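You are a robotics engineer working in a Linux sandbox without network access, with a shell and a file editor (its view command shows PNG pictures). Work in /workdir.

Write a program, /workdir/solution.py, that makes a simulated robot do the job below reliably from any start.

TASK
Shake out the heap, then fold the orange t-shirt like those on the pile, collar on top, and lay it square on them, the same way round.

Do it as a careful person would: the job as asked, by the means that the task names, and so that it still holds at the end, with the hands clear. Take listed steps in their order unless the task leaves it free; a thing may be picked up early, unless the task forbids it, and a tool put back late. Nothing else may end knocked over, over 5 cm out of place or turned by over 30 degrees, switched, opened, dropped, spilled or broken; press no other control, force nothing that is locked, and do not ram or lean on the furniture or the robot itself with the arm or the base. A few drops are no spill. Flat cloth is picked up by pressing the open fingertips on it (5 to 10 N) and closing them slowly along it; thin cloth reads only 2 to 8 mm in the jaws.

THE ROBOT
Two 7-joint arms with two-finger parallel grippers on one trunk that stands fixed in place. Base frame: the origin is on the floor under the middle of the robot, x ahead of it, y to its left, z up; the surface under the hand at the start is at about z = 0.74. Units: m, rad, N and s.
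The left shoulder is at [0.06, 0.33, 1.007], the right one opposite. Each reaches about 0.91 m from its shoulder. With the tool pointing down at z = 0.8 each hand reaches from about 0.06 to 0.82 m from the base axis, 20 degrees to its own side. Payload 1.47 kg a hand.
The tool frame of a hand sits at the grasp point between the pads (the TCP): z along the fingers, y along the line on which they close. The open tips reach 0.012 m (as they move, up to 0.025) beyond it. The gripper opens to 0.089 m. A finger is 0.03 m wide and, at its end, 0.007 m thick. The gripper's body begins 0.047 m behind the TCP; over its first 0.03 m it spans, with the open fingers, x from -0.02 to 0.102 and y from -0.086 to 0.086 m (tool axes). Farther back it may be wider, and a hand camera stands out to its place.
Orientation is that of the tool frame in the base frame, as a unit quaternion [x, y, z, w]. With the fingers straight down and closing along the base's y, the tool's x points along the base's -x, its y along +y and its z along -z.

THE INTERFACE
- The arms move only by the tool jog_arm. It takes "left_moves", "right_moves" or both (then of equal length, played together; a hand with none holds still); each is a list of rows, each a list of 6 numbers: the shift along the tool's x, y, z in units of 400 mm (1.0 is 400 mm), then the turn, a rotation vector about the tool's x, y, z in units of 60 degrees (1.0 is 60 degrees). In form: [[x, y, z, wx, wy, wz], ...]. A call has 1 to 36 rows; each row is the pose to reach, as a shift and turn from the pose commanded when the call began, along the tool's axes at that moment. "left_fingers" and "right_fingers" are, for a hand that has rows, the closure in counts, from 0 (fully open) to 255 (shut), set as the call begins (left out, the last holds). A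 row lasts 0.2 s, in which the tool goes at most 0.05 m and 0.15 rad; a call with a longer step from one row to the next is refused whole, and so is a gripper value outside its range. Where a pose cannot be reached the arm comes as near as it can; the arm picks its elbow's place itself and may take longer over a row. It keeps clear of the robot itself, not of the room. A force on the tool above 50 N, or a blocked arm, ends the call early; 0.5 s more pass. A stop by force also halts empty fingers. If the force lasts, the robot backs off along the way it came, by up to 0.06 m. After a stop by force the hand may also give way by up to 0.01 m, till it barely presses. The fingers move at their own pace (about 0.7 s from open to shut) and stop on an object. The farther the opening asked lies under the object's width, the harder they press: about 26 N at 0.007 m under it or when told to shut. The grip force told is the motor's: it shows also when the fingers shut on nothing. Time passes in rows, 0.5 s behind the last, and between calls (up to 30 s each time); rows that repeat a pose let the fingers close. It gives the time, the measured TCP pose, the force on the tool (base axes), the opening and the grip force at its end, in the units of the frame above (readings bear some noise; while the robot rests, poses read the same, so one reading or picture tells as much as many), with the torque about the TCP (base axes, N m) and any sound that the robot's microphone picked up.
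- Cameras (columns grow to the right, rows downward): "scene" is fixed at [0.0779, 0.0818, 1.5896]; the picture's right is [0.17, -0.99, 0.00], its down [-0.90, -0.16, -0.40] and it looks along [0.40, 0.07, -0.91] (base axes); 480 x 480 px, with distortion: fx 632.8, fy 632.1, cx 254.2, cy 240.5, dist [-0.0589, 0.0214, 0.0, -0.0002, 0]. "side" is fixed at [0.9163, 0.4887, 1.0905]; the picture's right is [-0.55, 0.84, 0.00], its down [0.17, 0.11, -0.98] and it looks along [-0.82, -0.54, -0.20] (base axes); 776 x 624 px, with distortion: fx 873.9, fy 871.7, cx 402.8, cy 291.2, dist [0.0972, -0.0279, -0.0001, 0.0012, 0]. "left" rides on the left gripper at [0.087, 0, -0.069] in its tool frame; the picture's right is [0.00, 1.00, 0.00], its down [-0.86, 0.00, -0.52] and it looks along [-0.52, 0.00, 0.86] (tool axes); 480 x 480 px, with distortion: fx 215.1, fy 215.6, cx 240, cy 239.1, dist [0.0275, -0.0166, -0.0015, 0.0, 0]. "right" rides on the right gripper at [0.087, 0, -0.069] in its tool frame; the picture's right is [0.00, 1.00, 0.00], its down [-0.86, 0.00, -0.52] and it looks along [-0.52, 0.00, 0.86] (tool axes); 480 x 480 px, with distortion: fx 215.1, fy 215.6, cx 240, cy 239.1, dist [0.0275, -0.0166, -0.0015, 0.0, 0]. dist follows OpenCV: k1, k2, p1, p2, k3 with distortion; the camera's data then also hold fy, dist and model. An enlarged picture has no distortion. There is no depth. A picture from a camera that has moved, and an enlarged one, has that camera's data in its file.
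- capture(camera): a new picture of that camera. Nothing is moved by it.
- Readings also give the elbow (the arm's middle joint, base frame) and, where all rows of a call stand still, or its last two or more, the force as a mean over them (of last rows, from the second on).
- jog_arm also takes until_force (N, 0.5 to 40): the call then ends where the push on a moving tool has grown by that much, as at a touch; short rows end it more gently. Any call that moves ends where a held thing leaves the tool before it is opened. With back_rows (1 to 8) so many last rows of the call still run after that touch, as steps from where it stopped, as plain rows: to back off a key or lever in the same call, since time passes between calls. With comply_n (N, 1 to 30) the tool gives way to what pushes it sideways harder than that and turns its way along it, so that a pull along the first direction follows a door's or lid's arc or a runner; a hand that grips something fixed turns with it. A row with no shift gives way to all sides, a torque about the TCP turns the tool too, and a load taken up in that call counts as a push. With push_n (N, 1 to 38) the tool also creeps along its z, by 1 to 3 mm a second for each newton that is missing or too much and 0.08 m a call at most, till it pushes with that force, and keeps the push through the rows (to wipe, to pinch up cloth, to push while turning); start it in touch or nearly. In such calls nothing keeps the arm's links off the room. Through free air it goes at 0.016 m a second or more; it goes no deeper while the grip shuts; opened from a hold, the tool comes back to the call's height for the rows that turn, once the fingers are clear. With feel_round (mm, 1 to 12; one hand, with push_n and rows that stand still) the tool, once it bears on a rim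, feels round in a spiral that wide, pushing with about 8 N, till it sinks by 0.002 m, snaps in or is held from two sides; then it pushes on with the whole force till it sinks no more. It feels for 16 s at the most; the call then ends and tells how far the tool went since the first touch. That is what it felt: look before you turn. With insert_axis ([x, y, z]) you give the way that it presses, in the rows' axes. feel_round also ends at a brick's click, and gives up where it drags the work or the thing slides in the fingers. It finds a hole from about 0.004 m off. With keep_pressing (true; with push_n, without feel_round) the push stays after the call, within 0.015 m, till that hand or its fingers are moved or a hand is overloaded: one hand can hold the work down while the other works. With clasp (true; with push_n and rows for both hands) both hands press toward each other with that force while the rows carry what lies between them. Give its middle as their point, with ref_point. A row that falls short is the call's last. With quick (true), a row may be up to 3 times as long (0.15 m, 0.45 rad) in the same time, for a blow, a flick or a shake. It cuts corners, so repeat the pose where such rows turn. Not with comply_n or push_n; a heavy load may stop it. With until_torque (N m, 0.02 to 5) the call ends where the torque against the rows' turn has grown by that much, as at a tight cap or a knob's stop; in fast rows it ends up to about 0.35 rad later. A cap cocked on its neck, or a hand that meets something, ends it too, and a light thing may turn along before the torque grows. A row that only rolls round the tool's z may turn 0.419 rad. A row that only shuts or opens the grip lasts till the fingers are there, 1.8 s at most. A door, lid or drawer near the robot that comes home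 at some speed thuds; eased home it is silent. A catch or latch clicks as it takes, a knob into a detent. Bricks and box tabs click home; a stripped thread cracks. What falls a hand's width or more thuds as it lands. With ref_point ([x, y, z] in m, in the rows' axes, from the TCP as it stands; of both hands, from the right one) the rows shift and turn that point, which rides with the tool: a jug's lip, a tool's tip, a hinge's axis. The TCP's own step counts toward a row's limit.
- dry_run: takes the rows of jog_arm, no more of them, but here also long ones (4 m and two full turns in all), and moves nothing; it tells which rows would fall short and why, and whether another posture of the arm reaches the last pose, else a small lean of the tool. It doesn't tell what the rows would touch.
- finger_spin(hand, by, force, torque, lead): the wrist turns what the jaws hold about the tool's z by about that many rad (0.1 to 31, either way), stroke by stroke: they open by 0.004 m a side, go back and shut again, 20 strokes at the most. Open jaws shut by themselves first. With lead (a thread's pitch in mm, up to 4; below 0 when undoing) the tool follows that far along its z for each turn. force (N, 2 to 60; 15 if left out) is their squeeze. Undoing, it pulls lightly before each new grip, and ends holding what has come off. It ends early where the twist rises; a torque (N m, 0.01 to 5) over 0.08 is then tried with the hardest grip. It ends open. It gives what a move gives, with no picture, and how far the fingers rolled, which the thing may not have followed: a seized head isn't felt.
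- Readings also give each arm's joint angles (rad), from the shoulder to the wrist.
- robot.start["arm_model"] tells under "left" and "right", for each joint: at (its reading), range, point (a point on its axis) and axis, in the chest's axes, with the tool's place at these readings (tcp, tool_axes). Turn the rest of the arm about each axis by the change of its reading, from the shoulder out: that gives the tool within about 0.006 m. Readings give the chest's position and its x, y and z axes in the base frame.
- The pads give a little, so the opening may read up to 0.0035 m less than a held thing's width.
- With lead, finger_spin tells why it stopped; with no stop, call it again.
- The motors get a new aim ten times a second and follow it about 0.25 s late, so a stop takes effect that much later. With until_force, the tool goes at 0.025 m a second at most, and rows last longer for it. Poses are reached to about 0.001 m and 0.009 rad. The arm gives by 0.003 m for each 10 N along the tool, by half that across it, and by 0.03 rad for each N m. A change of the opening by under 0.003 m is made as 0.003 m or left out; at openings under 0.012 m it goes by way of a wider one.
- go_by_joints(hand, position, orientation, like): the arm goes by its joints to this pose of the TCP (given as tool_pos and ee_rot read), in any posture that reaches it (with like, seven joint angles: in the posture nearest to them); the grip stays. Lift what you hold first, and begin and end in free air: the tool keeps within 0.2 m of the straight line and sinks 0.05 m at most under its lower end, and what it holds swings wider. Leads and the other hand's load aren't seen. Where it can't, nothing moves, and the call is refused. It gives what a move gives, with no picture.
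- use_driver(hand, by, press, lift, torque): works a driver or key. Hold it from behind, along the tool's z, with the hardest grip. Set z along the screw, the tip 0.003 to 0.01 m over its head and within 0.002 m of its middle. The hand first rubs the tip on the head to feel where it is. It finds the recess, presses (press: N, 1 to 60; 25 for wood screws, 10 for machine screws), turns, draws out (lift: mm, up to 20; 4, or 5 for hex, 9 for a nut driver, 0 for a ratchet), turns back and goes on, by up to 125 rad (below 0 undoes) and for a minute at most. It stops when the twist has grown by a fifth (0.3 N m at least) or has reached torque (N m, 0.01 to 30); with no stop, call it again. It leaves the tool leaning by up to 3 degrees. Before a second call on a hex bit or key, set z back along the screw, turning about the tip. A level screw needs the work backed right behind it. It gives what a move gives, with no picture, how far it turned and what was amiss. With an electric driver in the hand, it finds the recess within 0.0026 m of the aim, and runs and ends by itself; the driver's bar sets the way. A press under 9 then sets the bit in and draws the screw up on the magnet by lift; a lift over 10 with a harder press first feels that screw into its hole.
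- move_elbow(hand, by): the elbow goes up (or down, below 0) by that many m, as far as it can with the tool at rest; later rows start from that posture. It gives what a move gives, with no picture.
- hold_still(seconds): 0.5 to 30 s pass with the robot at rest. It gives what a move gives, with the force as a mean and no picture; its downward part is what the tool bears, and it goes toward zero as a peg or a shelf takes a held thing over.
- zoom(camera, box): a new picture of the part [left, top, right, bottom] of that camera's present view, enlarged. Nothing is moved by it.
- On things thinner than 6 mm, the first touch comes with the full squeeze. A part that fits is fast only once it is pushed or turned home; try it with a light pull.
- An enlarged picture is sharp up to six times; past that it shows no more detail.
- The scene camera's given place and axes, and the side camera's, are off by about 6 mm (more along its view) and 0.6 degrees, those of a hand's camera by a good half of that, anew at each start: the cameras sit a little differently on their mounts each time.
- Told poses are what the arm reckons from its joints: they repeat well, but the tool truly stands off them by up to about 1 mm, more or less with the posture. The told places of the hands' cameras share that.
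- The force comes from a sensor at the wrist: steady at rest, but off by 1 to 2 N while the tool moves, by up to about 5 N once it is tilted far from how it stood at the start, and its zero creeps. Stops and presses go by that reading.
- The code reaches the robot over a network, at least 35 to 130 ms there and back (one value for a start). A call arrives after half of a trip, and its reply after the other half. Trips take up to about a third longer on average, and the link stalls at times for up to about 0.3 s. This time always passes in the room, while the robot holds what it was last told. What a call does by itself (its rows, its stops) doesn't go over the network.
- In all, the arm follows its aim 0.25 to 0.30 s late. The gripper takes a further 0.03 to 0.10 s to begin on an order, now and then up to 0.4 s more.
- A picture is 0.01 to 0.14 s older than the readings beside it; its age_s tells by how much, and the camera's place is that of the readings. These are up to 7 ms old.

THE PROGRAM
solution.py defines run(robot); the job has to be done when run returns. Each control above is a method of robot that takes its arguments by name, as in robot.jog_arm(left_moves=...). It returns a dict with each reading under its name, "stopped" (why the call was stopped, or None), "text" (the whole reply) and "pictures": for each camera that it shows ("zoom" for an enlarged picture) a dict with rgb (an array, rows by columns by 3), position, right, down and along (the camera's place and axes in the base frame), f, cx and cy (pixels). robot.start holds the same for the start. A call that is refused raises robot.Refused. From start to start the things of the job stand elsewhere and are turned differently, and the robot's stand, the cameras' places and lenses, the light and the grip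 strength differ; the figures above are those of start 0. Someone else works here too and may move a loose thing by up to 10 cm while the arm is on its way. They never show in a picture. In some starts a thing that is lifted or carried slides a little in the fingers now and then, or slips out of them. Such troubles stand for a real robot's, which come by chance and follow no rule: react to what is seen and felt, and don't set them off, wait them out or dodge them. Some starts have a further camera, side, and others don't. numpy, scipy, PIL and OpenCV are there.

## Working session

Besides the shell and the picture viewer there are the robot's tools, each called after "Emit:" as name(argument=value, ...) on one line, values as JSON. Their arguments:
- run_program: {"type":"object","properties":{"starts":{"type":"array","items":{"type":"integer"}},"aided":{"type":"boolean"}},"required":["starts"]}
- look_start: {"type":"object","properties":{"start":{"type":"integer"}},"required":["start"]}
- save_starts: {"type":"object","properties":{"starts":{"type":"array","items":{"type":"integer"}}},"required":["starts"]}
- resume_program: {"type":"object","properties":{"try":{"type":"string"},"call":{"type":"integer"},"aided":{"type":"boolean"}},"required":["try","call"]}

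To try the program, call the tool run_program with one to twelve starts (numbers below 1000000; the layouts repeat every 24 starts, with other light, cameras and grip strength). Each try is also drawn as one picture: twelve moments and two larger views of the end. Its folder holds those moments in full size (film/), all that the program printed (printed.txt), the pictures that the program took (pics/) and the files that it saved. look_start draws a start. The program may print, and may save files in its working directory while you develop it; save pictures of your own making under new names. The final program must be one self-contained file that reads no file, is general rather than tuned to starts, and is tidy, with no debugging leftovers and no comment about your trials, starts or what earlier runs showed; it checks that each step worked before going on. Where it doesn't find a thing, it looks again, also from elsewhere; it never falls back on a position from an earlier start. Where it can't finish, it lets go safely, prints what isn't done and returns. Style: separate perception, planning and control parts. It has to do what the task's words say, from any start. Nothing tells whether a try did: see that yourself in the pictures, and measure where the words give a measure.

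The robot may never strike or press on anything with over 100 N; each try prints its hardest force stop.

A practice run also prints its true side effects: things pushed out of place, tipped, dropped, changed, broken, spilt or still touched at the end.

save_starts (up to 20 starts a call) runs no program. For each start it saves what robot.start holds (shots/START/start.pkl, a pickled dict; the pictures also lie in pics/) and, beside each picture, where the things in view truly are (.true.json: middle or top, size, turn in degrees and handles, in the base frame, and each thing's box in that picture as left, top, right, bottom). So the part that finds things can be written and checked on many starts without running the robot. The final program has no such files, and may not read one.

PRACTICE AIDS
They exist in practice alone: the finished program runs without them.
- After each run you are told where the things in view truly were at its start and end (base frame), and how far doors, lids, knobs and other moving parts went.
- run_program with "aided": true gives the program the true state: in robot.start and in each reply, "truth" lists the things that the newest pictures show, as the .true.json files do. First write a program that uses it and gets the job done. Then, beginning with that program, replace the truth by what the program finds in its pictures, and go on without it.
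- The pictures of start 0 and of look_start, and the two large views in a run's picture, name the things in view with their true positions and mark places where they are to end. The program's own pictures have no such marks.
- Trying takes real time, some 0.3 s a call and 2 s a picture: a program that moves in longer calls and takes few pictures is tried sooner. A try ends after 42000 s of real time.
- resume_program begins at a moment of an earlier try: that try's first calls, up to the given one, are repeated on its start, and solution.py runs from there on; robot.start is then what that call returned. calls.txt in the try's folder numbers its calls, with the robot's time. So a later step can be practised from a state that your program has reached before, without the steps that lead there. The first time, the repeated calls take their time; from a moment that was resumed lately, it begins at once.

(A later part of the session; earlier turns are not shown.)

```bash
cd /workdir && sed -n 420,800p dev/main.py
```

```text
def plan_site(table, pile):
    board = pile.corners(BOARD_RIM)[:, 1].max()
    sideways = [max(table.near + 0.215, 0.54), min(max(-0.02, board + 0.33), table.left - 0.055)]
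    flat = [max(table.near + 0.035, 0.30), min(max(0.0, board + 0.25), table.left - 0.185)]
    return Site(np.array(sideways), np.array(flat), min(table.left - 0.11, max(board + 0.14, 0.0)))


def end_grips(ends):
    """Pinches along the edges at two corners. The right hand's camera faces the robot."""
    ends = sorted(ends, key=lambda end: -end[0] @ (0.4 * X + Y))
    grips = {}
    for hand, (corner, edge), facing, inset in zip(HANDS, ends, (-0.5, 2.6), (0.018, 0.005)):
        place = corner + 0.022 * unit(edge) - inset * perp(unit(edge))
        grips[hand] = touch_pose(place, facing + wrap(2 * (edge + math.pi / 2 - facing)) / 2, hand)
    return grips


def too_far(hand, grip):
    """A hand whose camera faces the robot can't pinch leaning."""
    return not in_reach(hand, grip) or math.cos(grip[3]) < 0 and norm(grip[4:]) > 0.2


def lone_grip(place):
    """The nearer hand and its pinch at the place."""
    hand = min(HANDS, key=lambda hand: span(hand, place))
    return hand, touch_pose(place, heading(place - SHOULDER[hand][:2]), hand)


def hung_by_ends(hand, middle, height, turned, half):
    """The hands side by side at turned 0; at 1 the right is far, and the left near and rolled aside."""
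    place = middle + SIDE[hand] * half * unit(math.pi / 2 * (1 + turned))
    lean = 0.3 * X * (1 - turned) - (hand == "left") * 0.5 * Y * turned
    return pose(place, height, 0.2 if hand == "left" else 2.5 - 0.4 * turned, lean)


def sideways_lay(site, middle, half):
    """Turns the hanging shirt by a quarter and lays it to the right, which leaves its hem bare on the left."""
    start = site.sideways + 0.03 * Y
    turning = [(middle + (start - middle) * k, 0.40 - 0.05 * k, k, half - 0.018 * k) for k in np.linspace(0.2, 1, 5)]
    return both(hung_by_ends, *turning, (start, 0.33, 1, half - 0.02), (start - 0.23 * Y, 0.10, 1, half - 0.02),
                (start - 0.26 * Y, 0.04, 1, half - 0.03))


def hem_grips(hem):
    """Pinches at the hem's corners. A hand that reaches far turns so that it can lean."""
    grips = {}
    for hand in HANDS:
        place = hem.at(0.026, SIDE[hand] * (hem.width / 2 - 0.022))
        yaw = hem.angle + math.pi / 2
        if span(hand, place) > 0.72:
            yaw += np.clip(heading(place - SHOULDER[hand][:2]) - yaw, -0.5, 0.5)
        grips[hand] = touch_pose(place, yaw, hand)
    return grips


def hung_by_hem(hem, grips):
    """Makes the poses of the hands on the hem as it turns from how it lay (0) to square (1)."""
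    def make(hand, middle, height, turned, half):
        angle = hem.angle * (1 - turned)
        aside = (hand == "right") * 0.5 * Y * abs(math.sin(angle))
        lean = 0.5 * X * turned * (height > 0.2) + aside
        return pose(middle + SIDE[hand] * half * perp(unit(angle)), height, grips[hand][3] + angle - hem.angle, lean)
    return make


def flat_lay(site, make, half):
    """Lays the shirt towards the robot. It pleats unless the hands travel its whole length."""
    end, y = site.flat
    aside = max(abs(y + SIDE[hand] * half - SHOULDER[hand][1]) for hand in HANDS)
    start = min(end + 0.46, SHOULDER["left"][0] + math.sqrt(0.85 ** 2 - aside ** 2))
    path = ((start, 0.47), (start, 0.43), (end + 0.6 * (start - end), 0.27), (end + 0.04, 0.05), (end, 0.012))
    return both(make, *((np.array([x, y]), height, 1, half) for x, height in path))


def line_grips(near, far):
    """Pinches at the two ends of a fold line, and the hand that takes the near one."""
    def shared(first):
        return {first: touch_pose(near, heading(far - near), first),
                OTHER[first]: touch_pose(far, heading(far - near), OTHER[first])}
    first = "left" if far[1] > 0 else "right"
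    grips = shared(first)
    if norm(grips[OTHER[first]][4:]) > 0.5 or not all(in_reach(hand, grips[hand]) for hand in HANDS):
        first = OTHER[first]
    return shared(first), first


def tuck_path(grips, first, out, end):
    """Lifts the fold line in over the shirt till the flap hangs free, and lays it back on the flap."""
    along = unit(grips[first][3])

    def make(hand, inward, height):
        place = grips[hand][:2] - out * inward + along * (-0.002 if hand == first else 0.002)
        return pose(place, height, grips[hand][3], grips[hand][4:] - (hand == first) * SIDE[hand] * 0.5 * perp(along))
    return both(make, (0.02, 0.06), (0.08, 0.13), (0.15, 0.155), (0.12, 0.105), (0.07, 0.05), (0.035, 0.032), (end, 0.018))


def tuck_release(hand, grip, first, out, end):
    """The pose in which a hand lets go of the fold, and its way out over the fold's edge."""
    lean = 0.45 if hand == first or out @ Y * SIDE[hand] > 0 else 0.0
    p = pose(grip[:2] - out * (end - 0.002), 0.008 + 0.012 * lean, grip[3], grip[4:] - out * lean)
    away = shifted(grip, SIDE[hand] * 0.05 * Y, 0.1) if hand == first else shifted(grip, SIDE[hand] * 0.38 * Y - 0.12 * X, 0.2)
    return p, [shifted(p, 0.035 * out, 0.008), shifted(p, 0.035 * out, 0.05), away]


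def across(box, hand, along, height, pitch=0.0):
    """One of two hands side by side across the box, their cameras outward and their fingertips inward."""
    side = SIDE[hand]
    lean = pitch * unit(box.angle) - side * HALF_TILT * perp(unit(box.angle))
    return pose(box.at(along, side * HALF_SPAN), height, box.angle + side * (math.pi - pitch * HALF_TILT) / 2, lean)


def pile_lay(pile, top):
    """Draws the doubled shirt onto the pile from the collar's end, the hands pitched as their reach asks."""
    def make(hand, along, height):
        for pitch in np.arange(0.22, 1.0, 0.05):
            if all(norm(wrist(h, across(pile, h, along, top + height, pitch))) < 0.625 for h in HANDS):
                break
        return across(pile, hand, along, top + height, pitch)
    end = pile.length / 2
    return both(make, (end, 0.25), (end + 0.012, 0.215), (0.05, 0.15), (0.04 - end, 0.04), (HALF_OPEN / 4 - end, 0.022))


# ---------------------------------------------------------------- planning: the pile

def awkwardness(pile, top):
    """How far the left arm has to pitch, overreach and twist to lay a shirt on the pile."""
    far = across(pile, "left", pile.length / 2 + 0.012, top + 0.215, 0.6)
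    near = across(pile, "left", -pile.length / 2, top)
    twist = near[3] - heading(near[:2] - SHOULDER["left"][:2])
    return 6 * max(0.0, norm(wrist("left", far)) - 0.625) + max(0.0, twist - 2.95)


def push_offset(pile, goal):
    """Where along the board's side a push from the pile to the goal bears, and how aslant it is."""
    swing = goal.angle - pile.angle
    forward, sideways = Box(pile.centre, pile.angle + swing / 2).local(goal.centre)
    slant = forward / max(abs(sideways), 0.01)
    return 0.15 ** 2 * swing / math.copysign(max(abs(sideways), 0.01), sideways) - (pile.width / 2 + BOARD_RIM) * slant, slant


def pile_aside(pile, table):
    """A place for the pile that leaves room for the shirt in front of the robot: its own, if that does."""
    excess = pile.corners(BOARD_RIM)[:, 1].max() - min(table.left - 0.37, -0.19)
    return pile._replace(centre=pile.centre - (excess + 0.04) * Y) if excess > 0 else pile


def pile_stand(pile, home, top, strip, table):
    """The place for the pile, clear of the strip and one push from here and from home, that suits both hands best."""
    best, least = pile, awkwardness(pile, top)
    limit = strip.corners()[:, 1].min() - 0.015
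    for distance, way, swing in itertools.product(np.arange(0.05, 0.4, 0.015), np.arange(-0.6, 0.81, 0.1),
                                                  np.arange(-0.3, 0.31, 0.075)):
        goal = pile._replace(centre=pile.centre + distance * perp(unit(way)), angle=pile.angle + swing)
        offset, slant = push_offset(pile, goal)
        slant = max(abs(slant), abs(push_offset(goal, home)[1]))
        board = goal.corners(BOARD_RIM)
        if abs(offset) < 0.07 and slant < 0.4 and board[:, 1].max() < limit and board[:, 0].min() > table.near:
            cost = awkwardness(goal, top) + 0.02 + 0.3 * distance + 0.15 * abs(swing) + 0.1 * slant
            if cost < least:
                best, least = goal, cost
    return best


def push_path(pile, goal):
    """Makes the poses of two open fingers that push the board's side, on the line of the push."""
    forward, sideways = pile.local(goal.centre)
    swing = np.clip(goal.angle - pile.angle, -4 * abs(sideways), 4 * abs(sideways))
    goal = Box(pile.at(np.clip(forward, -0.6 * abs(sideways), 0.6 * abs(sideways)), sideways), pile.angle + swing)
    side = math.copysign(1, sideways)
    half = pile.width / 2 + BOARD_RIM
    offset = np.clip(push_offset(pile, goal)[0], -0.06, 0.06)

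    def make(part, clear=0.0, height=0.0):
        box = Box(pile.centre + (goal.centre - pile.centre) * part, pile.angle + swing * part)
        lean = -0.3 * perp(unit(box.angle)) * (side < 0)
        place = box.at(offset, -side * (half + 0.015 + clear))
        return pose(place, height - 0.008, box.angle - side * math.pi / 2, lean)
    while not in_reach("right", make(0, 0.02)) and offset > -0.06:
        offset -= 0.005
    return make


# ---------------------------------------------------------------- control

class Arms:
    """Moves the hands by fingertip poses, and pinches."""

    def __init__(self, robot):
        self.robot, self.reply = robot, robot.start
        self.at = {hand: self.measured(hand) for hand in HANDS}
        self.holding = set()
        self.trail = []         # the calls since the cloth was last left alone
        self.camera_error = np.zeros(2)

    def force(self, hand):
        return np.array(self.reply[hand + "_force"])

    def gap(self, hand):
        return self.reply[hand + "_finger_gap"]

    def joints(self, hand):
        return self.reply[hand + "_joint angles"]

    def measured(self, hand):
        """The hand's pose, its yaw counted in the turn that the wrist stands in."""
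        axes = Rotation.from_quat(self.reply[hand + "_ee_rot"]).as_matrix()
        fingers = axes[:, 2]
        tip = np.array(self.reply[hand + "_tool_pos"]) + TIP * fingers
        lean = fingers[:2] / max(norm(fingers[:2]), 1e-9) * math.acos(min(1.0, -fingers[2]))
        yaw = heading(turn([-lean[1], lean[0], 0]) @ axes[:, 0])
        rough = heading(tip - SHOULDER[hand]) + SIDE[hand] * self.joints(hand)[6]
        return np.array([*tip, rough + wrap(yaw - rough), *lean])

    def rows(self, hand, path):
        origin, back = tcp(self.at[hand]), tool_axes(self.at[hand]).T
        shifts = [back @ (tcp(p) - origin) / 0.4 for p in path]
        turns = [Rotation.from_matrix(back @ tool_axes(p)).as_rotvec() / (math.pi / 3) for p in path]
        return np.hstack([shifts, turns]).tolist()

    def play(self, paths, opening=None, **options):
        """Runs paths of equal length, one pose a row."""
        for start in range(0, len(next(iter(paths.values()))), 36):
            part = {hand: path[start:start + 36] for hand, path in paths.items()}
            call = {hand + "_moves": self.rows(hand, path) for hand, path in part.items()}
            if opening is not None:
                call.update({hand + "_fingers": round(255 * (1 - opening / OPEN)) for hand in part})
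            self.reply = self.robot.jog_arm(**call, **options)
            stopped, missed = self.reply["stopped"], self.take_stock(part, opening == 0)
            if any(self.gap(hand) < 0.0013 for hand in self.holding) or stopped and "left the tool" in stopped:
                raise Trouble("a hand has no cloth in it")
            if missed:
                raise Trouble("an arm could not reach")
            if stopped and "until_force" not in options:
                raise Trouble("an arm was stopped: " + stopped)
            if stopped:
                return

    def take_stock(self, paths, pinched):
        """Notes where a call has left the hands. Returns whether one fell far short."""
        stopped, short = self.reply["stopped"], "out of reach" in self.reply["text"]
        paths = {hand: np.array([self.at[hand], *path]) for hand, path in paths.items()}
        errors = {hand: self.measured(hand) - path for hand, path in paths.items()}
        done = sum(np.linalg.norm(error[:, :3], axis=1) for error in errors.values()).argmin() + 1 if stopped else None
        self.trail.append(({hand: path[:done] for hand, path in paths.items()}, pinched))
        for hand, path in paths.items():
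            off = norm(errors[hand][-1, :3]) > 0.008 and norm(self.force(hand)) < 4
            self.at[hand] = self.measured(hand) if stopped or short or off else path[-1]
        return short and any(norm(error[-1, :3]) > 0.05 or norm(error[-1, 4:]) > 0.4 for error in errors.values())

    def move(self, goals, opening=None, step=0.047, level=False, **options):
        """Takes the hands together through their poses, leaning them where the reach asks for it."""
        goals = {hand: np.atleast_2d(goal) for hand, goal in goals.items()}

        def rows_between(a, b):
            shift = max(norm(tcp(a[hand]) - tcp(b[hand])) for hand in goals)
            swing = max(Rotation.from_matrix(tool_axes(a[hand]).T @ tool_axes(b[hand])).magnitude() for hand in goals)
            return max(shift / step, swing / 0.14)

        def split(a, b):
            half = {hand: (a[hand] + b[hand]) / 2 for hand in goals}
            return [b] if rows_between(a, b) < 1.05 else split(a, half) + split(half, b)

        rows = [{hand: self.at[hand] for hand in goals}]
        last = rows[0]
        for k in range(max(map(len, goals.values()))):
            goal = {hand: path[min(k, len(path) - 1)] for hand, path in goals.items()}
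            count = max(1, math.ceil(rows_between(last, goal)))
            for part in np.arange(1, count + 1) / count:
                rows += split(rows[-1], {hand: reaching(hand, last[hand] + (goal[hand] - last[hand]) * part, level)
                                         for hand in goals})
            last = goal
        self.play({hand: [row[hand] for row in rows[1:]] for hand in goals}, opening, **options)

    def release(self, hands, opening):
        self.holding -= set(hands)
        self.play({hand: [self.at[hand]] for hand in hands}, opening)
        self.trail = []

    def back_out(self):
        """Retraces the trail, so that the cloth is laid back and let go where it was pinched."""
        self.holding = set()
        for paths, pinched in self.trail[::-1]:
            with suppress(Trouble, self.robot.Refused):
                self.move({hand: path[::-1] for hand, path in paths.items()}, 0.05 if pinched else None)
        with suppress(Trouble, self.robot.Refused):
            self.release(HANDS, 0.05)

    def right_elbows(self, hands):
        """Brings an elbow that has drifted sideways back above its arm, where it can't meet the other."""
        for hand in hands:
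            if abs(self.joints(hand)[2]) > 0.6:
                p = self.at[hand]
                try:
                    self.reply = self.robot.go_by_joints(
                        hand=hand, position=tcp(p).tolist(), like=upright_posture(hand, p),
                        orientation=Rotation.from_matrix(tool_axes(p)).as_quat().tolist())
                except self.robot.Refused:
                    continue
                self.at[hand] = self.measured(hand)

    def pinch(self, grips, opening, above=0.07, thickness=0.0):
        """Presses the open fingertips on the cloth and shuts them along it."""
        def raised(p, height):
            return shifted(p, up=height + thickness + 0.013 * abs(tool_axes(p)[2, 0]) + (0.04 - opening) / 10)
        self.move({hand: reaching(hand, raised(p, above)) for hand, p in grips.items()}, opening)
        self.right_elbows(grips)
        free = {hand: self.force(hand)[2] for hand in grips}
        self.move({hand: [raised(p, 0.014), raised(p, 0.0)] for hand, p in grips.items()})
        for _ in range(4):
            press = {hand: self.force(hand)[2] - free[hand] for hand in grips}
            wrong = [hand for hand in grips if not 2.8 < press[hand] < 12]
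            if not wrong:
                break
            self.move({hand: shifted(self.at[hand], up=(press[hand] - 6) * 0.0004) for hand in wrong})
        self.holding |= set(grips)
        self.play({hand: [self.at[hand]] * 2 for hand in grips}, 0.0)

    def pinch_in_line(self, grips, first, opening):
        """Pinches two places one behind the other: the near hand goes first and rolls out of the way."""
        self.pinch({first: grips[first]}, opening)
        self.move({first: pose(grips[first], 0.012, grips[first][3], grips[first][4:] - SIDE[first] * 0.5 * Y)})
        self.pinch({OTHER[first]: grips[OTHER[first]]}, opening)

    def shake(self, tension, give):
        """Draws the cloth taut between the hands and shakes it. Returns half the way between them."""
        if (self.force("right") - self.force("left"))[1] / 2 < 0.6 * tension:
            self.move({hand: shifted(self.at[hand], SIDE[hand] * give * Y) for hand in HANDS}, until_force=tension)
        self.play({hand: [reaching(hand, shifted(self.at[hand], up=up)) for up in (0.06, -0.03, 0.06, -0.03, 0.0)]
                   for hand in HANDS}, quick=True)
        return (self.at["left"][1] - self.at["right"][1]) / 2

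    def feel_height(self, place):
        """How high above the table the right hand's fingertips meet something at the place."""
        above = reaching("right", pose(place, 0.13, heading(place - SHOULDER["right"][:2])), level=True)
        self.move({"left": parked("left", place), "right": above}, 0.04)
        self.move({"right": shifted(above, up=-0.125)}, level=True, until_force=4)
        return self.at["right"][2] - TABLE_Z

    def picture(self, hand, box=(0, 0, 480, 480)):
        return self.robot.zoom(camera=hand, box=list(box))["pictures"]["zoom"]

    def look_from(self, goals):
        """Lifts the hands clear of the cloth and takes them to their poses."""
        self.move({hand: [shifted(self.at[hand], up=max(0.0, TABLE_Z + 0.13 - self.at[hand][2])), goal]
                   for hand, goal in goals.items()})
        self.right_elbows(HANDS)
        self.trail = []

    def look(self, place, yaw=0.0):
        """A picture from above the place, with the other hand out of the way."""
        hand = "left" if place[1] > 0.22 else "right"
        self.look_from({hand: view_pose(place, VIEW_HEIGHT, yaw), OTHER[hand]: parked(OTHER[hand], place)})
        picture = self.picture(hand, (90, 0, 390, 300))
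        return {**picture, "position": picture["position"] - np.append(self.camera_error, 0) * (hand == "right")}


# ---------------------------------------------------------------- the job

class Stage(enum.IntEnum):
    """What the last step should have made of the shirt."""
    HEAP = 0
    HEM_LEFT = 1
    FLAT = 2
    ONE_SIDE = 3
    STRIP = 4
    UNTIDY = 5
    LAID = 6


LEFT_TO_DO = {
    Stage.HEAP: "the shirt is not shaken out, folded or laid on the pile",
    Stage.HEM_LEFT: "the shirt is not spread flat, folded or laid on the pile",
    Stage.FLAT: "the shirt is not folded or laid on the pile",
    Stage.ONE_SIDE: "the shirt is only partly folded, and not on the pile",
    Stage.STRIP: "the shirt is only partly folded, and not on the pile",
    Stage.UNTIDY: "the shirt lies on the pile, but not neatly",
}


class Job:
```

```bash
cd /workdir && sed -n 800,1200p dev/main.py; cat dev/wrap.py; cat mk2.sh; cat dev/x21.py
```

```text
class Job:
    """Looks at the shirt before each step, and goes back to shaking it out where a step has not worked."""

    def __init__(self, robot):
        self.arms = Arms(robot)
        self.stage = Stage.HEAP
        self.table = self.site = None
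        self.pile = self.top = self.print_area = None
        self.home = None            # where the pile stood, once it has been pushed
        self.place = self.shirt = None      # where the shirt should be, and how it was last seen
        self.held = []              # where the corners that it was last shaken by were put down
        self.hem_shakes = 0

    # looking

    def scan(self):
        """Finds the table, and returns the middles of the shirt and the pile, looking from several places."""
        for x, left, right in ((0.53, 0.25, -0.33), (0.66, 0.1, -0.5), (0.45, 0.45, -0.1)):
            self.arms.look_from({hand: view_pose(np.array([x, y]), 0.54) for hand, y in zip(HANDS, (left, right))})
            view = overview({hand: self.arms.picture(hand) for hand in HANDS})
            self.table = self.table or find_table(view)
            blobs = view.blobs(self.table)[:2]
            if len(blobs) == 2:
                likeness = squareness if self.pile is None else lambda blob: -norm(blob.centre - self.pile.centre)
                return [blob.centre for blob in sorted(blobs, key=likeness)]
        raise Trouble("the shirt and the pile are not both to be seen")

    def cloth_on_pile(self, place, height, yaw=0.0):
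        """The cloth at the place, seen at that height above the table; looks again if it lies elsewhere."""
        for _ in range(3):
            blobs = top_view(self.arms.look(place, yaw), place, height).blobs(self.table)
            blob = min(blobs, key=lambda blob: norm(blob.centre - place), default=None)
            if blob and norm(blob.centre - place) < 0.06:
                return blob
            place = blob.centre if blob and norm(blob.centre - place) < 0.16 else self.scan()[1]
        raise Trouble("the pile is not to be seen")

    def survey(self):
        """Finds the shirt and measures the pile. Two views of the pile tell the camera's error."""
        self.arms.release(HANDS, OPEN)
        self.place, place = self.scan()
        self.top = self.arms.feel_height(place)
        if self.top < 0.02:
            raise Trouble("the pile is not where it was seen")
        turned, blob = (self.cloth_on_pile(place, self.top - 0.008, yaw) for yaw in (-math.pi / 2, 0.0))
        error = camera_error(blob.centre, turned.centre)
        self.arms.camera_error = error * (norm(error) < 0.015)
        pile = folded_box(blob)
        self.pile, self.print_area = pile._replace(centre=pile.centre - self.arms.camera_error), blob.printed

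    def see_pile(self, expected):
        height = self.top + (0.015 if self.stage > Stage.STRIP else -0.008)
        seen = squared_box(self.cloth_on_pile(expected.centre, height), expected.angle)
        self.pile = self.pile._replace(centre=seen.centre, angle=seen.angle)

    def see_shirt(self):
        for _ in range(3):
            view = top_view(self.arms.look(self.place), self.place)
            view.hide(self.pile.corners(), self.top, 0.012)
            blobs = view.blobs(self.table)
            if blobs and norm(blobs[0].centre - self.place) < 0.09:
                self.shirt = blobs[0]
                return self.shirt
            self.place = blobs[0].centre if blobs else self.scan()[0]
        raise Trouble("the shirt is not to be seen")

    def check_unmoved(self):
        """Makes sure, from where the hands are, that no cloth lies where there was none."""
        view = top_view(self.arms.picture("right"), self.shirt.centre, cell=0.002)
        view.hide(self.shirt.outline, 0.06 if self.stage < Stage.FLAT else 0.025, 0.018)
        view.hide(self.pile.corners(), self.top, 0.02)
        if view.orange_area(self.table) > 0.001:
            self.see_pile(self.pile)
            raise Trouble("something has been moved")

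    # the pile

    def slide_pile(self, goal):
        """Pushes the board sideways to the goal."""
        for pushes in range(3):
            if abs(self.pile.local(goal.centre)[1]) < (0.025 if pushes else 0.015):
                break
            self.home = self.home or self.pile
            make = push_path(self.pile, goal)
            self.arms.move({"right": [make(0, 0.02, 0.2), make(0, 0.02)]}, OPEN, level=True)
            self.arms.move({"right": [make(part) for part in np.linspace(0, 1, 5)]}, step=0.025, level=True)
            self.arms.move({"right": [make(1, 0.02), make(1, 0.02, 0.14)]}, level=True)
            self.see_pile(goal)

    def make_room(self):
        """Sets the pile aside if it is in the way, and plans where to work."""
        if pile_aside(self.pile, self.table) is not self.pile:
            self.see_pile(self.pile)
            self.slide_pile(pile_aside(self.home or self.pile, self.table))
        self.site = plan_site(self.table, self.pile)

    def pile_is_home(self):
        return self.home is None or norm(self.pile.centre - self.home.centre) < 0.045 and \
            abs(self.pile.angle - self.home.angle) < 0.45

    def put_pile_back(self):
        if self.home:
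            self.slide_pile(self.home)

    # the shirt

    def take(self, grips, opening, first=None, **options):
        self.arms.move(ready_poses(grips, first))
        self.check_unmoved()
        if first:
            self.arms.pinch_in_line(grips, first, opening)
        else:
            self.arms.pinch(grips, opening, **options)

    def carry(self, place, goal, height, level=0.0):
        """Draws the shirt by one place on it to the goal, carried at that height."""
        arms = self.arms
        hand, grip = lone_grip(place)
        arms.move({hand: shifted(grip, up=0.2), OTHER[hand]: parked(OTHER[hand], goal)})
        arms.pinch({hand: grip}, 0.04, thickness=level)
        over = goal - SIDE[hand] * 0.6 * height * Y
        arms.move({hand: [shifted(grip, up=height), pose(over, height, grip[3]), pose(goal, 0.015, grip[3])]})
        arms.release([hand], 0.05)
        self.place = goal

    def shake_by_ends(self, ends):
        arms, site = self.arms, self.site
        grips = end_grips(ends)
        middle = np.array([site.sideways[0] - 0.04, site.flat[1]])
        for hand, grip in grips.items():
            if too_far(hand, grip):
                return self.carry(grip[:2], middle + 0.1 * (grip[:2] - middle) / norm(grip[:2] - middle), 0.02)
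        apart = grips["left"][:2] - grips["right"][:2]
        self.take(grips, 0.04, "right" if apart[1] < 0.01 and apart[0] > 0.25 else None, above=0.13)
        half = max(0.12, norm(apart) / 2 - 0.015)
        arms.move({hand: [shifted(arms.at[hand], up=0.08), hung_by_ends(hand, middle, 0.40, 0, half)] for hand in HANDS})
        arms.move(sideways_lay(site, middle, arms.shake(4, max(0.01, 0.24 - half))))
        arms.release(HANDS, 0.06)
        self.stage, self.place = Stage.HEM_LEFT, site.sideways - 0.13 * Y
        self.held, self.hem_shakes = [arms.at[hand][:2] for hand in HANDS], 0
        arms.move({"left": [shifted(arms.at["left"], 0.03 * Y, 0.07), shifted(arms.at["left"], 0.25 * Y, 0.17)],
                   "right": [shifted(arms.at["right"], up=0.07), shifted(arms.at["right"], -0.1 * (X + Y), 0.2)]})

    def shake_by_hem(self, hem):
        arms = self.arms
        grips = hem_grips(hem)
        self.take(grips, 0.032, "right" if hem.angle < -0.8 else None)
        make, half = hung_by_hem(hem, grips), hem.width / 2 - 0.024
        start, middle = hem.at(0.12, 0), np.array([0.5, self.site.flat[1]])
        arms.move(both(make, *((start + (middle - start) * k, 0.18 + 0.3 * k, k, half) for k in np.linspace(0, 1, 5))))
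        arms.move(flat_lay(self.site, make, arms.shake(1.5, 0.03)))
        arms.release(HANDS, 0.042)
        self.stage, self.place = Stage.FLAT, self.site.flat + 0.2 * X
        self.held, self.hem_shakes = [arms.at[hand][:2] for hand in HANDS], self.hem_shakes + 1

    def fold_under(self, line, side, end):
        """Folds one side under along the line; the fold ends that far inside of where the line was."""
        arms = self.arms
        out = side * perp(unit(line.angle))
        grips, first = line_grips(line.at(0.032 - line.length / 2, 0), line.at(line.length / 2 - 0.063, 0))
        self.take(grips, 0.04, first)
        arms.move(tuck_path(grips, first, out, end))
        self.stage = Stage.ONE_SIDE if side > 0 else Stage.STRIP
        self.place = line.centre - out * (end + 0.09)
        for hand in (OTHER[first], first):
            lowered, away = tuck_release(hand, grips[hand], first, out, end)
            arms.move({hand: lowered})
            arms.release([hand], 0.02)
            arms.move({hand: away})

    def fold_left(self, body, width):
        """The fold is drawn out to smooth it, and as far as the pile needs the room."""
        drag = max(self.site.strip - body.centre[1] - 0.028, min(FIRST_DRAG, self.table.left - body.centre[1] - 0.13))
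        self.fold_under(body._replace(centre=body.at(0, width / 2 - 0.0085)), 1, -drag)

    def fold_right(self, edge, width):
        """No drag here, as that would undo the first fold."""
        self.fold_under(edge._replace(centre=edge.at(0, 0.005 - width)), -1, 0.008)

    def lay_on_pile(self, strip):
        arms = self.arms
        self.see_pile(self.pile)
        self.slide_pile(pile_stand(self.pile, self.home or self.pile, self.top, strip, self.table))
        self.take({hand: reaching(hand, across(strip, hand, -0.006, 0.0), level=True) for hand in HANDS},
                  HALF_OPEN, thickness=0.002)
        path = pile_lay(self.pile, self.top)
        arms.move({hand: [shifted(arms.at[hand], up=0.3), path[hand][0]] for hand in HANDS})
        arms.move(path)
        arms.release(HANDS, 0.025)
        self.stage = Stage.UNTIDY
        back = -0.035 * unit(self.pile.angle)
        arms.move({hand: [shifted(arms.at[hand], back, 0.015), shifted(arms.at[hand], back + SIDE[hand] * 0.03 * Y, 0.1)]
                   for hand in HANDS})
        if lies_neatly(self.cloth_on_pile(self.pile.centre, self.top + 0.015), self.pile):
            self.stage = Stage.LAID

    def take_off_pile(self):
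        """Takes an untidy shirt back to the table by a shoulder."""
        self.make_room()
        self.carry(self.pile.at(self.pile.length / 2 - 0.03, self.pile.width / 2 - 0.03),
                   self.site.flat + 0.15 * X - 0.1 * Y, 0.42, self.top + 0.003)
        self.stage, self.held = Stage.HEAP, []

    def step(self):
        """Does the next thing that the shirt, as it is seen to lie, calls for."""
        if self.pile is None:
            self.survey()
        if self.stage == Stage.UNTIDY:
            return self.take_off_pile()
        blob, width = self.see_shirt(), self.pile.width - NARROWER
        strip = self.stage == Stage.STRIP and folded_strip(blob, width)
        if strip:
            return self.lay_on_pile(strip)
        edge = self.stage == Stage.ONE_SIDE and first_fold(blob, width)
        if edge:
            return self.fold_right(edge, width)
        self.make_room()
        body = self.stage >= Stage.FLAT and flat_shirt(blob)
        if body and blob.printed < min(0.0005, 0.3 * self.print_area):
            return self.shake_by_ends(cuffs(blob, body))
        if body and norm(body.at(-body.length / 2, 0) - self.site.flat) < 0.08:
            return self.fold_left(body, width)
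        hem = self.stage > Stage.HEAP and self.hem_shakes < 2 and find_hem(blob, Y if self.stage == Stage.HEM_LEFT else -X)
        if hem:
            return self.shake_by_hem(hem)
        return self.shake_by_ends(loose_ends(blob, self.table, self.held))

    def tried(self, action):
        """Runs the action; if it goes wrong, lets go safely."""
        try:
            action()
            return True
        except (Trouble, self.arms.robot.Refused) as why:
            print("A step did not work:", why)
            self.arms.back_out()
            return False

    def do(self):
        """Returns what is not done."""
        for steps_left in range(MOST_STEPS, 0, -1):
            if self.stage == Stage.LAID or self.stage == Stage.UNTIDY and steps_left < 10:
                break
            self.tried(self.step)
        if not self.tried(self.put_pile_back):
            self.tried(lambda: (self.see_pile(self.pile), self.put_pile_back()))
        undone = [LEFT_TO_DO[self.stage]] if self.stage in LEFT_TO_DO else []
        return undone + ["the pile is not back in its place"] * (not self.pile_is_home())


def run(robot):
    undone = Job(robot).do()
    print("Not done: " + "; ".join(undone) if undone else "The shirt lies folded on the pile.")


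# ================= practice wrapper
import inspect as _inspect, pickle as _pickle, traceback as _tb


def _say(*a):
    with open('log.txt', 'a') as f:
        f.write(' '.join(map(str, a)) + '\n')


def _r(v, n=3):
    return np.round(np.array(v, float), n).tolist()


class _Proxy:
    def __init__(s, robot):
        s._r, s.start, s.Refused, s.n, s.k = robot, robot.start, robot.Refused, 0, 0
        s.side = 'side' in robot.start['pictures']
        s.film = True

    def _where(s):
        names = [f.function for f in _inspect.stack()[2:12] if f.filename == __file__ and not f.function.startswith(('<', '_'))]
        return '/'.join(n for n in names[::-1] if n not in ('run', 'do', 'play', 'call', 'EXPERIMENT', 'tried', 'step', 'traced', 'picture', 'look_from'))

    def snap(s, tag, cams):
        cams = [c for c in cams if c != 'side' or s.side]
        for cam in cams:
            if cam == 'side' and not s.side:
                continue
            s.n += 1
            p = s._r.capture(camera=cam)['pictures'][cam]
            cv2.imwrite(f'{tag}_{cam}.jpg', p['rgb'][..., ::-1])

    def __getattr__(s, name):
        def call(**k):
            w = s._where()
            try:
                r = getattr(s._r, name)(**k)
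            except s._r.Refused as e:
                _say('REFUSED', name, w, str(e)[:200]); raise
            s.n += 1
            if name in ('zoom', 'capture'):
                s.k += 1
                p = r['pictures'].get('zoom') or r['pictures'][k['camera']]
                _pickle.dump((p, r.get('truth')), open(f'v{s.k:02d}.pkl', 'wb'))
                _say(f'{s.n} PIC v{s.k:02d}', w, [(x['name'], _r(x['centre']), _r(x['size']) if 'size' in x else '') for x in r.get('truth') or [] if 'orange' in x['name']])
                return r
            line = f"{s.n} t{r['t']:.0f} {w} {name if name != 'jog_arm' else ''}"
            for h in HANDS:
                if h + '_moves' in k or k.get('hand') == h:
                    q = r[h + '_joint angles']
                    line += f" |{h[0].upper()} {_r(r[h + '_tool_pos'])} F{_r(r[h + '_force'], 0)} g{r[h + '_finger_gap'] * 1000:.1f} q3 {q[2]:.1f} q7 {q[6]:.1f}"
            _say(line)
            if r['stopped'] or 'reach' in r['text'] or 'meet' in r['text']:
                _say('   STOP', r['stopped'], '|', ' '.join(l for l in r['text'].splitlines() if not l.startswith(('left_', 'right_', 't:', 'chest')))[:300])
            if s.film and name == 'jog_arm' and (min(r['left_finger_gap'], r['right_finger_gap']) < 0.015) and 'pinch' not in w:
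                s.snap(f'f{s.n:03d}', ['scene', 'side'])
            return r
        return call


def _layout(robot):
    j = _r(robot.start['left_joint angles'] + robot.start['right_joint angles'], 2)
    for x in robot.start.get('truth') or []:
        if x['name'] == 'orange t-shirt':
            return min(LAY, key=lambda n: norm(np.array(LAY[n]['c']) - x['centre'][:2]))


def _trace(cls, *names):
    for name in names:
        def make(f, name=name):
            def traced(*a, **k):
                out = f(*a, **k)
                show = out
                if isinstance(out, Blob):
                    show = ('blob', _r(out.centre), round(out.area, 4))
                elif isinstance(out, Box):
                    show = ('box', _r(out.centre), _r(out[1:]))
                _say('  =', name, show, [('box', _r(x.centre), _r(x[1:])) for x in a if isinstance(x, Box)])
                return out
            return traced
        if cls is None:
            globals()[name] = make(globals()[name])
        else:
            setattr(cls, name, make(getattr(cls, name)))


def run(robot):
    n = _layout(robot)
    globals().update(VARIANTS.get(n, {}))
    _say('layout', n, VARIANTS.get(n))
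    _trace(None, *TRACE)
    _trace(TopView, 'orange_area'); _trace(Arms, 'feel_height', 'shake')
    globals()['print'] = lambda *a: _say('PRINT', *a)
    proxy = _Proxy(robot)
    try:
        EXPERIMENT(proxy)
        _say('END ok')
    except Exception:
        _say('TROUBLE', _tb.format_exc()[-700:])
    try:
        proxy.snap('end', ['scene', 'side'])
    except Exception:
        pass


TRACE = ['find_table', 'plan_site', 'folded_box', 'find_hem', 'flat_shirt', 'first_fold', 'folded_strip', 'pile_stand', 'camera_error', 'lies_neatly']
VARIANTS = {}


def EXPERIMENT(robot):
    _say('UNDONE', Job(robot).do())


def _after_lay(job):
    arms, pile = job.arms, job.pile
    arms.robot.film = False
    try:
        arms.move({h: shifted(arms.at[h], up=0.05) for h in HANDS})
        arms.move({h: pose(pile.at(0, SIDE[h] * 0.2), 0.13, pile.angle + SIDE[h] * 1.57, -SIDE[h] * 0.45 * perp(unit(pile.angle))) for h in HANDS}, OPEN)
        for h in HANDS:
            arms.robot.n += 1
            cv2.imwrite(f'sideview_{h}.jpg', arms.robot._r.zoom(camera=h, box=[90, 20, 390, 320])['pictures']['zoom']['rgb'][..., ::-1])
        arms.move({h: shifted(arms.at[h], up=0.1) for h in HANDS})
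    except (Trouble, arms.robot.Refused) as e:
        _say('sideview failed', e)
    arms.robot.film = True


_cop = Job.cloth_on_pile


def _cop2(self, *a):
    if _inspect.stack()[1].function == 'lay_on_pile':
        _after_lay(self)
    return _cop(self, *a)


Job.cloth_on_pile = _cop2
#!/bin/bash
cat dev/main.py dev/lay.py dev/wrap.py "$@" > solution.py; python3 -m py_compile solution.py
VARIANTS = {n: {} for n in range(24)}
for n in (2, 5, 8, 14):
    VARIANTS[n].update(HALF_SPAN=0.025, HALF_TILT=0.40)
```

```bash
cd /workdir && cat dev/fin.py; echo ------; cat dev/t5.py; echo -----; cat dev/ov.py; echo -----; cat dev/mont.py; echo ----; cat dev/st.sh; ls runs/021_start24; for s in 24 30 40 25 43; do echo == $s; grep -E "PIC|  = |PRINT|UNDONE|STOP|TROUBLE|END" runs/021_start$s/log.txt | cut -c1-190 | head -44; done 2>&1 | head -60
```

```text
import sys,pickle,glob,numpy as np,math
for d in sys.argv[1:]:
    fs=sorted(glob.glob(d+'/v*.pkl')); p,t=pickle.load(open(fs[-1],'rb'))
    s=[x for x in t if x['name']=='orange t-shirt']; P=[x for x in t if x['name'].startswith('folded')]
    if not s or not P: continue
    s=s[0];P=max(P,key=lambda x:x['centre'][2]); a=math.radians(P['yaw']+90); M=np.array([[math.cos(a),-math.sin(a)],[math.sin(a),math.cos(a)]])
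    f=lambda q:' '.join('(%d,%d,%d)'%(*((np.array(v[:2])-P['centre'][:2])@M*1000),v[2]*1000-793) for v in q)
    print(d.split('/')[-1],'c',f([s['centre']]),'top',round(s['top_z']*1000-793),'corners',f(s['corners']),'hem',f(s['own_corners'][:2]),'cuff',f(s['own_corners'][2:]),'neck',f([s['neck']]),s['lies_open'])
------
"""strip measures against the final bundle, all in mm"""
import sys,pickle,glob,re
sys.path.insert(0,'/workdir/dev')
from main import *; from lay import LAY
def get(d,v):
    p,t=pickle.load(open(v if isinstance(v,str) else f'{d}/v{v:02d}.pkl','rb'))
    s=[x for x in t if x['name']=='orange t-shirt']; P=[x for x in t if x['name'].startswith('folded')]
    return p,(s[0] if s else None),(max(P,key=lambda x:x['centre'][2]) if P else None)
def edges(b,B,st):
    a,c=B.local(b.outline).T
    return [[int(1000*f(c[abs(a-x)<.003])) if (abs(a-x)<.003).any() else 0 for x in st] for f in (np.max,np.min)]
def pic(d,key,last=False):
    L=[l for l in open(d+'/log.txt') if 'PIC' in l and key in l]
    return int(re.search(r'v(\d\d)',L[-1 if last else 0]).group(1)) if L else None
I=lambda v:(np.array(v)*1000).round().astype(int).tolist()
if __name__=='__main__':
  for d in sys.argv[1:]:
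    n=int(d.split('start')[1])%24; L=LAY[n]; T=Table(L['near'],L['left'])
    if not pic(d,'lay_on_pile'): continue
    o=d.split('start')[1]
    for v in (pic(d,'fold_under'),pic(d,'fold_under',True)):
        p,s,_=get(d,v); c=np.array(s['centre'][:2]); b=TopView(p,c-.33,c+.33,.005).blobs(T); b=min(b,key=lambda b:norm(b.centre-c))
        oc=np.array(s['own_corners'])[:,:2]; neck=np.array(s['neck'][:2]); 
        if v==pic(d,'fold_under'):
            B=box_round(b.outline,0.); B=box_round(b.outline,side_line(b,B,1,-.4,.35)[0]); B=B._replace(centre=B.at(0,B.local(neck)[1]))
            o+=f" | f1 L{edges(b,B,(-.19,0,.16))[0]} h{I(B.local(oc[:2])[:,1])}"
        else:
            B=strip_box(b,0.); e=edges(b,B,(-.19,0,.16))
            o+=f" | S L{e[0]} R{e[1]} n{I(B.local(neck)[1])} h{I(B.local(oc[:2])[:,1])} c{I(B.local(oc[2:])[:,1])} z{round(s['top_z']*1000-740)}"
    p,s,P=get(d,pic(d,'lay_on_pile')); c=np.array(P['centre'][:2]); B=Box(c,math.radians(P['yaw']+90))
    b=min(TopView(p,c-.33,c+.33,.068).blobs(T),key=lambda b:norm(b.centre-c)); e=edges(b,B,(-.09,-.03,.03,.07))
    print(o,f"\n      END L{e[0]} R{e[1]} n{I(B.local(np.array(s['neck'][:2])))} len{I([B.local(b.outline)[:,0].min(),B.local(b.outline)[:,0].max()])} z{round(s['top_z']*1000-793)}")
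-----
"""ov.py cols size half pkls : top views (x up, y left) with truth marks"""
import pickle,sys,numpy as np,cv2
sys.path.insert(0,'/workdir/dev')
from main import TopView
from mont import mont
def ov(f,half=0.3,c=None,mark=True,z=None):
    p,t=pickle.load(open(f,'rb'))
    h=[x for x in (t or []) if x['name']=='orange t-shirt']
    if c is None:
        if h: c=np.array(h[0]['centre'][:2])
        else:
            a=np.array(p['along']); c=(np.array(p['position'])+a*(0.75-p['position'][2])/a[2])[:2]
    if z is None: z=max(0.005,h[0]['centre'][2]-0.745) if h else 0.005
    res=half/240
    im=TopView(p,c-half,c+half,z,res).rgb[::-1,::-1,::-1].clip(0,255).astype('u1').copy()
    if h and mark:
        for n,q in zip(('h0','h1','s2','s3','n'),h[0]['own_corners']+[h[0]['neck']]):
            q=(int((c[1]+half-q[1])/res),int((c[0]+half-q[0])/res)); cv2.circle(im,q,3,(0,255,0),-1); cv2.putText(im,n,q,0,.6,(0,255,0),1)
    cv2.line(im,(8,472),(8+int(.1/res),472),(0,0,0),2)
    cv2.putText(im,f.split('/')[-2].replace('start','')+' '+f.split('/')[-1][:-4],(4,20),0,.7,(0,255,255),2)
    return im
if __name__=='__main__':
    mont([ov(f,float(sys.argv[3])) for f in sys.argv[4:]],'/workdir/view/m.png',int(sys.argv[1]),int(sys.argv[2]))
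-----
import sys,cv2,numpy as np,os
def mont(files,out,cols=3,size=480):
    ims=[]
    for f in files:
        im=cv2.imread(f) if isinstance(f,str) else f
        k=size/max(im.shape[:2]); im=cv2.resize(im,None,fx=k,fy=k,interpolation=cv2.INTER_AREA if k<1 else cv2.INTER_CUBIC)
        c=np.zeros((size,size,3),np.uint8); c[:im.shape[0],:im.shape[1]]=im[:size,:size]
        if isinstance(f,str): cv2.putText(c,os.path.basename(f)[:-4],(4,16),0,0.55,(0,255,255),2)
        ims.append(c)
    cols=min(cols,len(ims))
    while len(ims)%cols: ims.append(np.zeros_like(ims[0]))
    cv2.imwrite(out,np.vstack([np.hstack(ims[i:i+cols]) for i in range(0,len(ims),cols)]))
if __name__=='__main__':
    mont(sys.argv[3:],'/workdir/view/m.png',int(sys.argv[1]),int(sys.argv[2]))
----
#!/bin/bash
# st.sh run : one line of trouble per start
for d in $(ls -d /workdir/runs/$1_start* | sort -V); do echo "${d##*/} $(grep -c PIC $d/log.txt) pics; $(grep -E '^END|Trouble:|Slipped:|Error' $d/log.txt | cut -c1-120)"; grep -B1 -E "STOP|REFUSED" $d/log.txt | grep -v "^--" | paste - - | grep -v "as much as was asked" | sed 's/EXPERIMENT.//;s/|[LR] .*STOP//;s/left joints allow.*//' | cut -c1-260; done
calls.txt
end_scene.jpg
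end_side.jpg
f019_scene.jpg
f019_side.jpg
f022_scene.jpg
f022_side.jpg
f025_scene.jpg
f025_side.jpg
f028_scene.jpg
f028_side.jpg
f045_scene.jpg
f045_side.jpg
f048_scene.jpg
f048_side.jpg
f051_scene.jpg
f051_side.jpg
f054_scene.jpg
f054_side.jpg
f073_scene.jpg
f073_side.jpg
f076_scene.jpg
f076_side.jpg
f079_scene.jpg
f079_side.jpg
f082_scene.jpg
f082_side.jpg
f085_scene.jpg
f085_side.jpg
f101_scene.jpg
f101_side.jpg
f104_scene.jpg
f104_side.jpg
f107_scene.jpg
f107_side.jpg
f110_scene.jpg
f110_side.jpg
f113_scene.jpg
f113_side.jpg
f134_scene.jpg
f134_side.jpg
f137_scene.jpg
f137_side.jpg
film
film.png
log.txt
pics
printed.txt
sideview_left.jpg
sideview_right.jpg
solution.py
v01.pkl
v02.pkl
v03.pkl
v04.pkl
v05.pkl
v06.pkl
v07.pkl
v08.pkl
v09.pkl
v10.pkl
v11.pkl
v12.pkl
v13.pkl
v14.pkl
v15.pkl
v16.pkl
v17.pkl
v18.pkl
== 24
3 PIC v01 survey/scan [('orange t-shirt', [0.394, 0.091, 0.772], ''), ('folded orange t-shirt', [0.497, -0.347, 0.783], [0.189, 0.229, 0.021])]
4 PIC v02 survey/scan [('orange t-shirt', [0.394, 0.091, 0.772], ''), ('folded orange t-shirt', [0.497, -0.347, 0.783], [0.189, 0.229, 0.021])]
  = find_table Table(near=np.float64(0.2460000000000001), left=np.float64(0.2660000000000011)) []
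   STOP stopped in row 3 (right hand): the force on the tool changed by as much as was asked; the commanded pose now lies on the row's line, as far along as the tool got | right joints allow
  = feel_height 0.05310004798608414 []
8 PIC v03 survey/cloth_on_pile/look [('orange t-shirt', [0.394, 0.091, 0.772], ''), ('folded orange t-shirt', [0.497, -0.347, 0.783], [0.189, 0.229, 0.021]), ('folded orange t-shirt', [0.495
10 PIC v04 survey/cloth_on_pile/look [('orange t-shirt', [0.394, 0.091, 0.772], ''), ('folded orange t-shirt', [0.497, -0.347, 0.783], [0.189, 0.229, 0.021]), ('folded orange t-shirt', [0.49
  = camera_error [-0.00130781  0.00080321] []
  = folded_box ('box', [0.494, -0.346], [0.217, 0.218, 0.18]) []
13 PIC v05 see_shirt/look [('orange t-shirt', [0.394, 0.091, 0.772], '')]
  = plan_site Site(sideways=array([0.54      , 0.11650851]), flat=array([0.3       , 0.03650851]), strip=0.0) [('box', [0.495, -0.346], [0.217, 0.218, 0.18])]
15 PIC v06 shake_by_ends/take/check_unmoved [('orange t-shirt', [0.394, 0.091, 0.772], ''), ('folded orange t-shirt', [0.497, -0.347, 0.783], [0.189, 0.229, 0.021]), ('folded orange t-shirt'
  = orange_area 0.0 []
   STOP stopped in row 2 (left hand): the force on the tool changed by as much as was asked; the commanded pose now lies on the row's line, as far along as the tool got | left joints allow a
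  = shake 0.18680879606781728 []
35 PIC v07 see_shirt/look [('orange t-shirt', [0.553, -0.066, 0.753], '')]
  = plan_site Site(sideways=array([0.54      , 0.11650851]), flat=array([0.3       , 0.03650851]), strip=0.0) [('box', [0.495, -0.346], [0.217, 0.218, 0.18])]
  = find_hem ('box', [0.568, 0.078], [-1.578, 0.0, 0.294]) []
37 PIC v08 shake_by_hem/take/check_unmoved [('orange t-shirt', [0.553, -0.066, 0.753], ''), ('folded orange t-shirt', [0.497, -0.347, 0.783], [0.189, 0.229, 0.021]), ('folded orange t-shirt'
  = orange_area 0.0 []
   STOP stopped in row 1 (right hand): the force on the tool changed by as much as was asked; the commanded pose now lies on the row's line, as far along as the tool got | left joints allow 
  = shake 0.13244546666543067 []
61 PIC v09 see_shirt/look [('orange t-shirt', [0.491, 0.031, 0.746], '')]
  = plan_site Site(sideways=array([0.54      , 0.11650851]), flat=array([0.3       , 0.03650851]), strip=0.0) [('box', [0.495, -0.346], [0.217, 0.218, 0.18])]
  = find_hem ('box', [0.276, 0.035], [-0.01, 0.0, 0.298]) []
  = flat_shirt ('box', [0.488, 0.031], [-0.016, 0.423, 0.298]) []
63 PIC v10 fold_left/fold_under/take/check_unmoved [('orange t-shirt', [0.491, 0.031, 0.746], ''), ('folded orange t-shirt', [0.497, -0.347, 0.783], [0.189, 0.229, 0.021]), ('folded orange t
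  = orange_area 0.0 []
91 PIC v11 see_shirt/look [('orange t-shirt', [0.492, 0.043, 0.748], '')]
  = first_fold ('box', [0.479, 0.153], [0.036, 0.433, 0.0]) []
93 PIC v12 fold_right/fold_under/take/check_unmoved [('orange t-shirt', [0.492, 0.043, 0.748], ''), ('folded orange t-shirt', [0.497, -0.347, 0.783], [0.189, 0.229, 0.021]), ('folded orange 
  = orange_area 0.0 []
120 PIC v13 see_shirt/look [('orange t-shirt', [0.491, 0.062, 0.749], '')]
  = folded_strip ('box', [0.48, 0.064], [0.031, 0.442, 0.157]) []
123 PIC v14 lay_on_pile/see_pile/cloth_on_pile/look [('orange t-shirt', [0.491, 0.062, 0.749], ''), ('folded orange t-shirt', [0.497, -0.347, 0.783], [0.189, 0.229, 0.021]), ('folded orange 
  = pile_stand ('box', [0.485, -0.297], [0.213, 0.218, 0.18]) [('box', [0.495, -0.346], [0.213, 0.218, 0.18]), ('box', [0.495, -0.346], [0.213, 0.218, 0.18]), ('box', [0.48, 0.064], [0.031, 
128 PIC v15 lay_on_pile/slide_pile/see_pile/cloth_on_pile/look [('orange t-shirt', [0.491, 0.062, 0.749], ''), ('folded orange t-shirt', [0.483, -0.293, 0.783], [0.189, 0.229, 0.021]), ('fol
130 PIC v16 lay_on_pile/take/check_unmoved [('orange t-shirt', [0.491, 0.062, 0.749], ''), ('folded orange t-shirt', [0.483, -0.293, 0.783], [0.189, 0.229, 0.021]), ('folded orange t-shirt',
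  = orange_area 0.0 []
148 PIC v17 lay_on_pile/cloth_on_pile/look [('orange t-shirt', [0.467, -0.292, 0.809], ''), ('folded orange t-shirt', [0.483, -0.293, 0.783], [0.189, 0.229, 0.021]), ('folded orange t-shirt'
  = lies_neatly True [('box', [0.482, -0.292], [0.247, 0.218, 0.18])]
153 PIC v18 put_pile_back/slide_pile/see_pile/cloth_on_pile/look [('orange t-shirt', [0.48, -0.337, 0.809], ''), ('folded orange t-shirt', [0.496, -0.338, 0.783], [0.189, 0.229, 0.021]), ('f
UNDONE []
END ok
== 30
3 PIC v01 survey/scan [('orange t-shirt', [0.545, -0.043, 0.772], '')]
4 PIC v02 survey/scan [('orange t-shirt', [0.545, -0.043, 0.772], '')]
  = find_table Table(near=np.float64(0.40500000000000025), left=np.float64(0.122000000000001)) []
   STOP stopped in row 3 (right hand): the force on the tool changed by as much as was asked; the commanded pose now lies on the row's line, as far along as the tool got | right joints allow
  = feel_height 0.05300024017941396 []
10 PIC v03 survey/cloth_on_pile/look [('orange t-shirt', [0.545, -0.043, 0.772], ''), ('folded orange t-shirt', [0.578, -0.486, 0.783], [0.189, 0.229, 0.021]), ('folded orange t-shirt', [0.5
12 PIC v04 survey/cloth_on_pile/look [('orange t-shirt', [0.545, -0.043, 0.772], ''), ('folded orange t-shirt', [0.578, -0.486, 0.783], [0.189, 0.229, 0.021]), ('folded orange t-shirt', [0.5
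  = camera_error [0.00148193 0.00011762] []
  = folded_box ('box', [0.577, -0.484], [-0.036, 0.217, 0.179]) []
14 PIC v05 see_shirt/look [('orange t-shirt', [0.545, -0.043, 0.772], '')]
  = plan_site Site(sideways=array([ 0.62, -0.02]), flat=array([ 0.44 , -0.063]), strip=0.0) [('box', [0.575, -0.484], [-0.036, 0.217, 0.179])]
16 PIC v06 shake_by_ends/take/check_unmoved [('orange t-shirt', [0.545, -0.043, 0.772], ''), ('folded orange t-shirt', [0.578, -0.486, 0.783], [0.189, 0.229, 0.021]), ('folded orange t-shirt
  = orange_area 0.0 []
   STOP stopped in row 2 (right hand): the force on the tool changed by as much as was asked; the commanded pose now lies on the row's line, as far along as the tool got | left joints allow 
```

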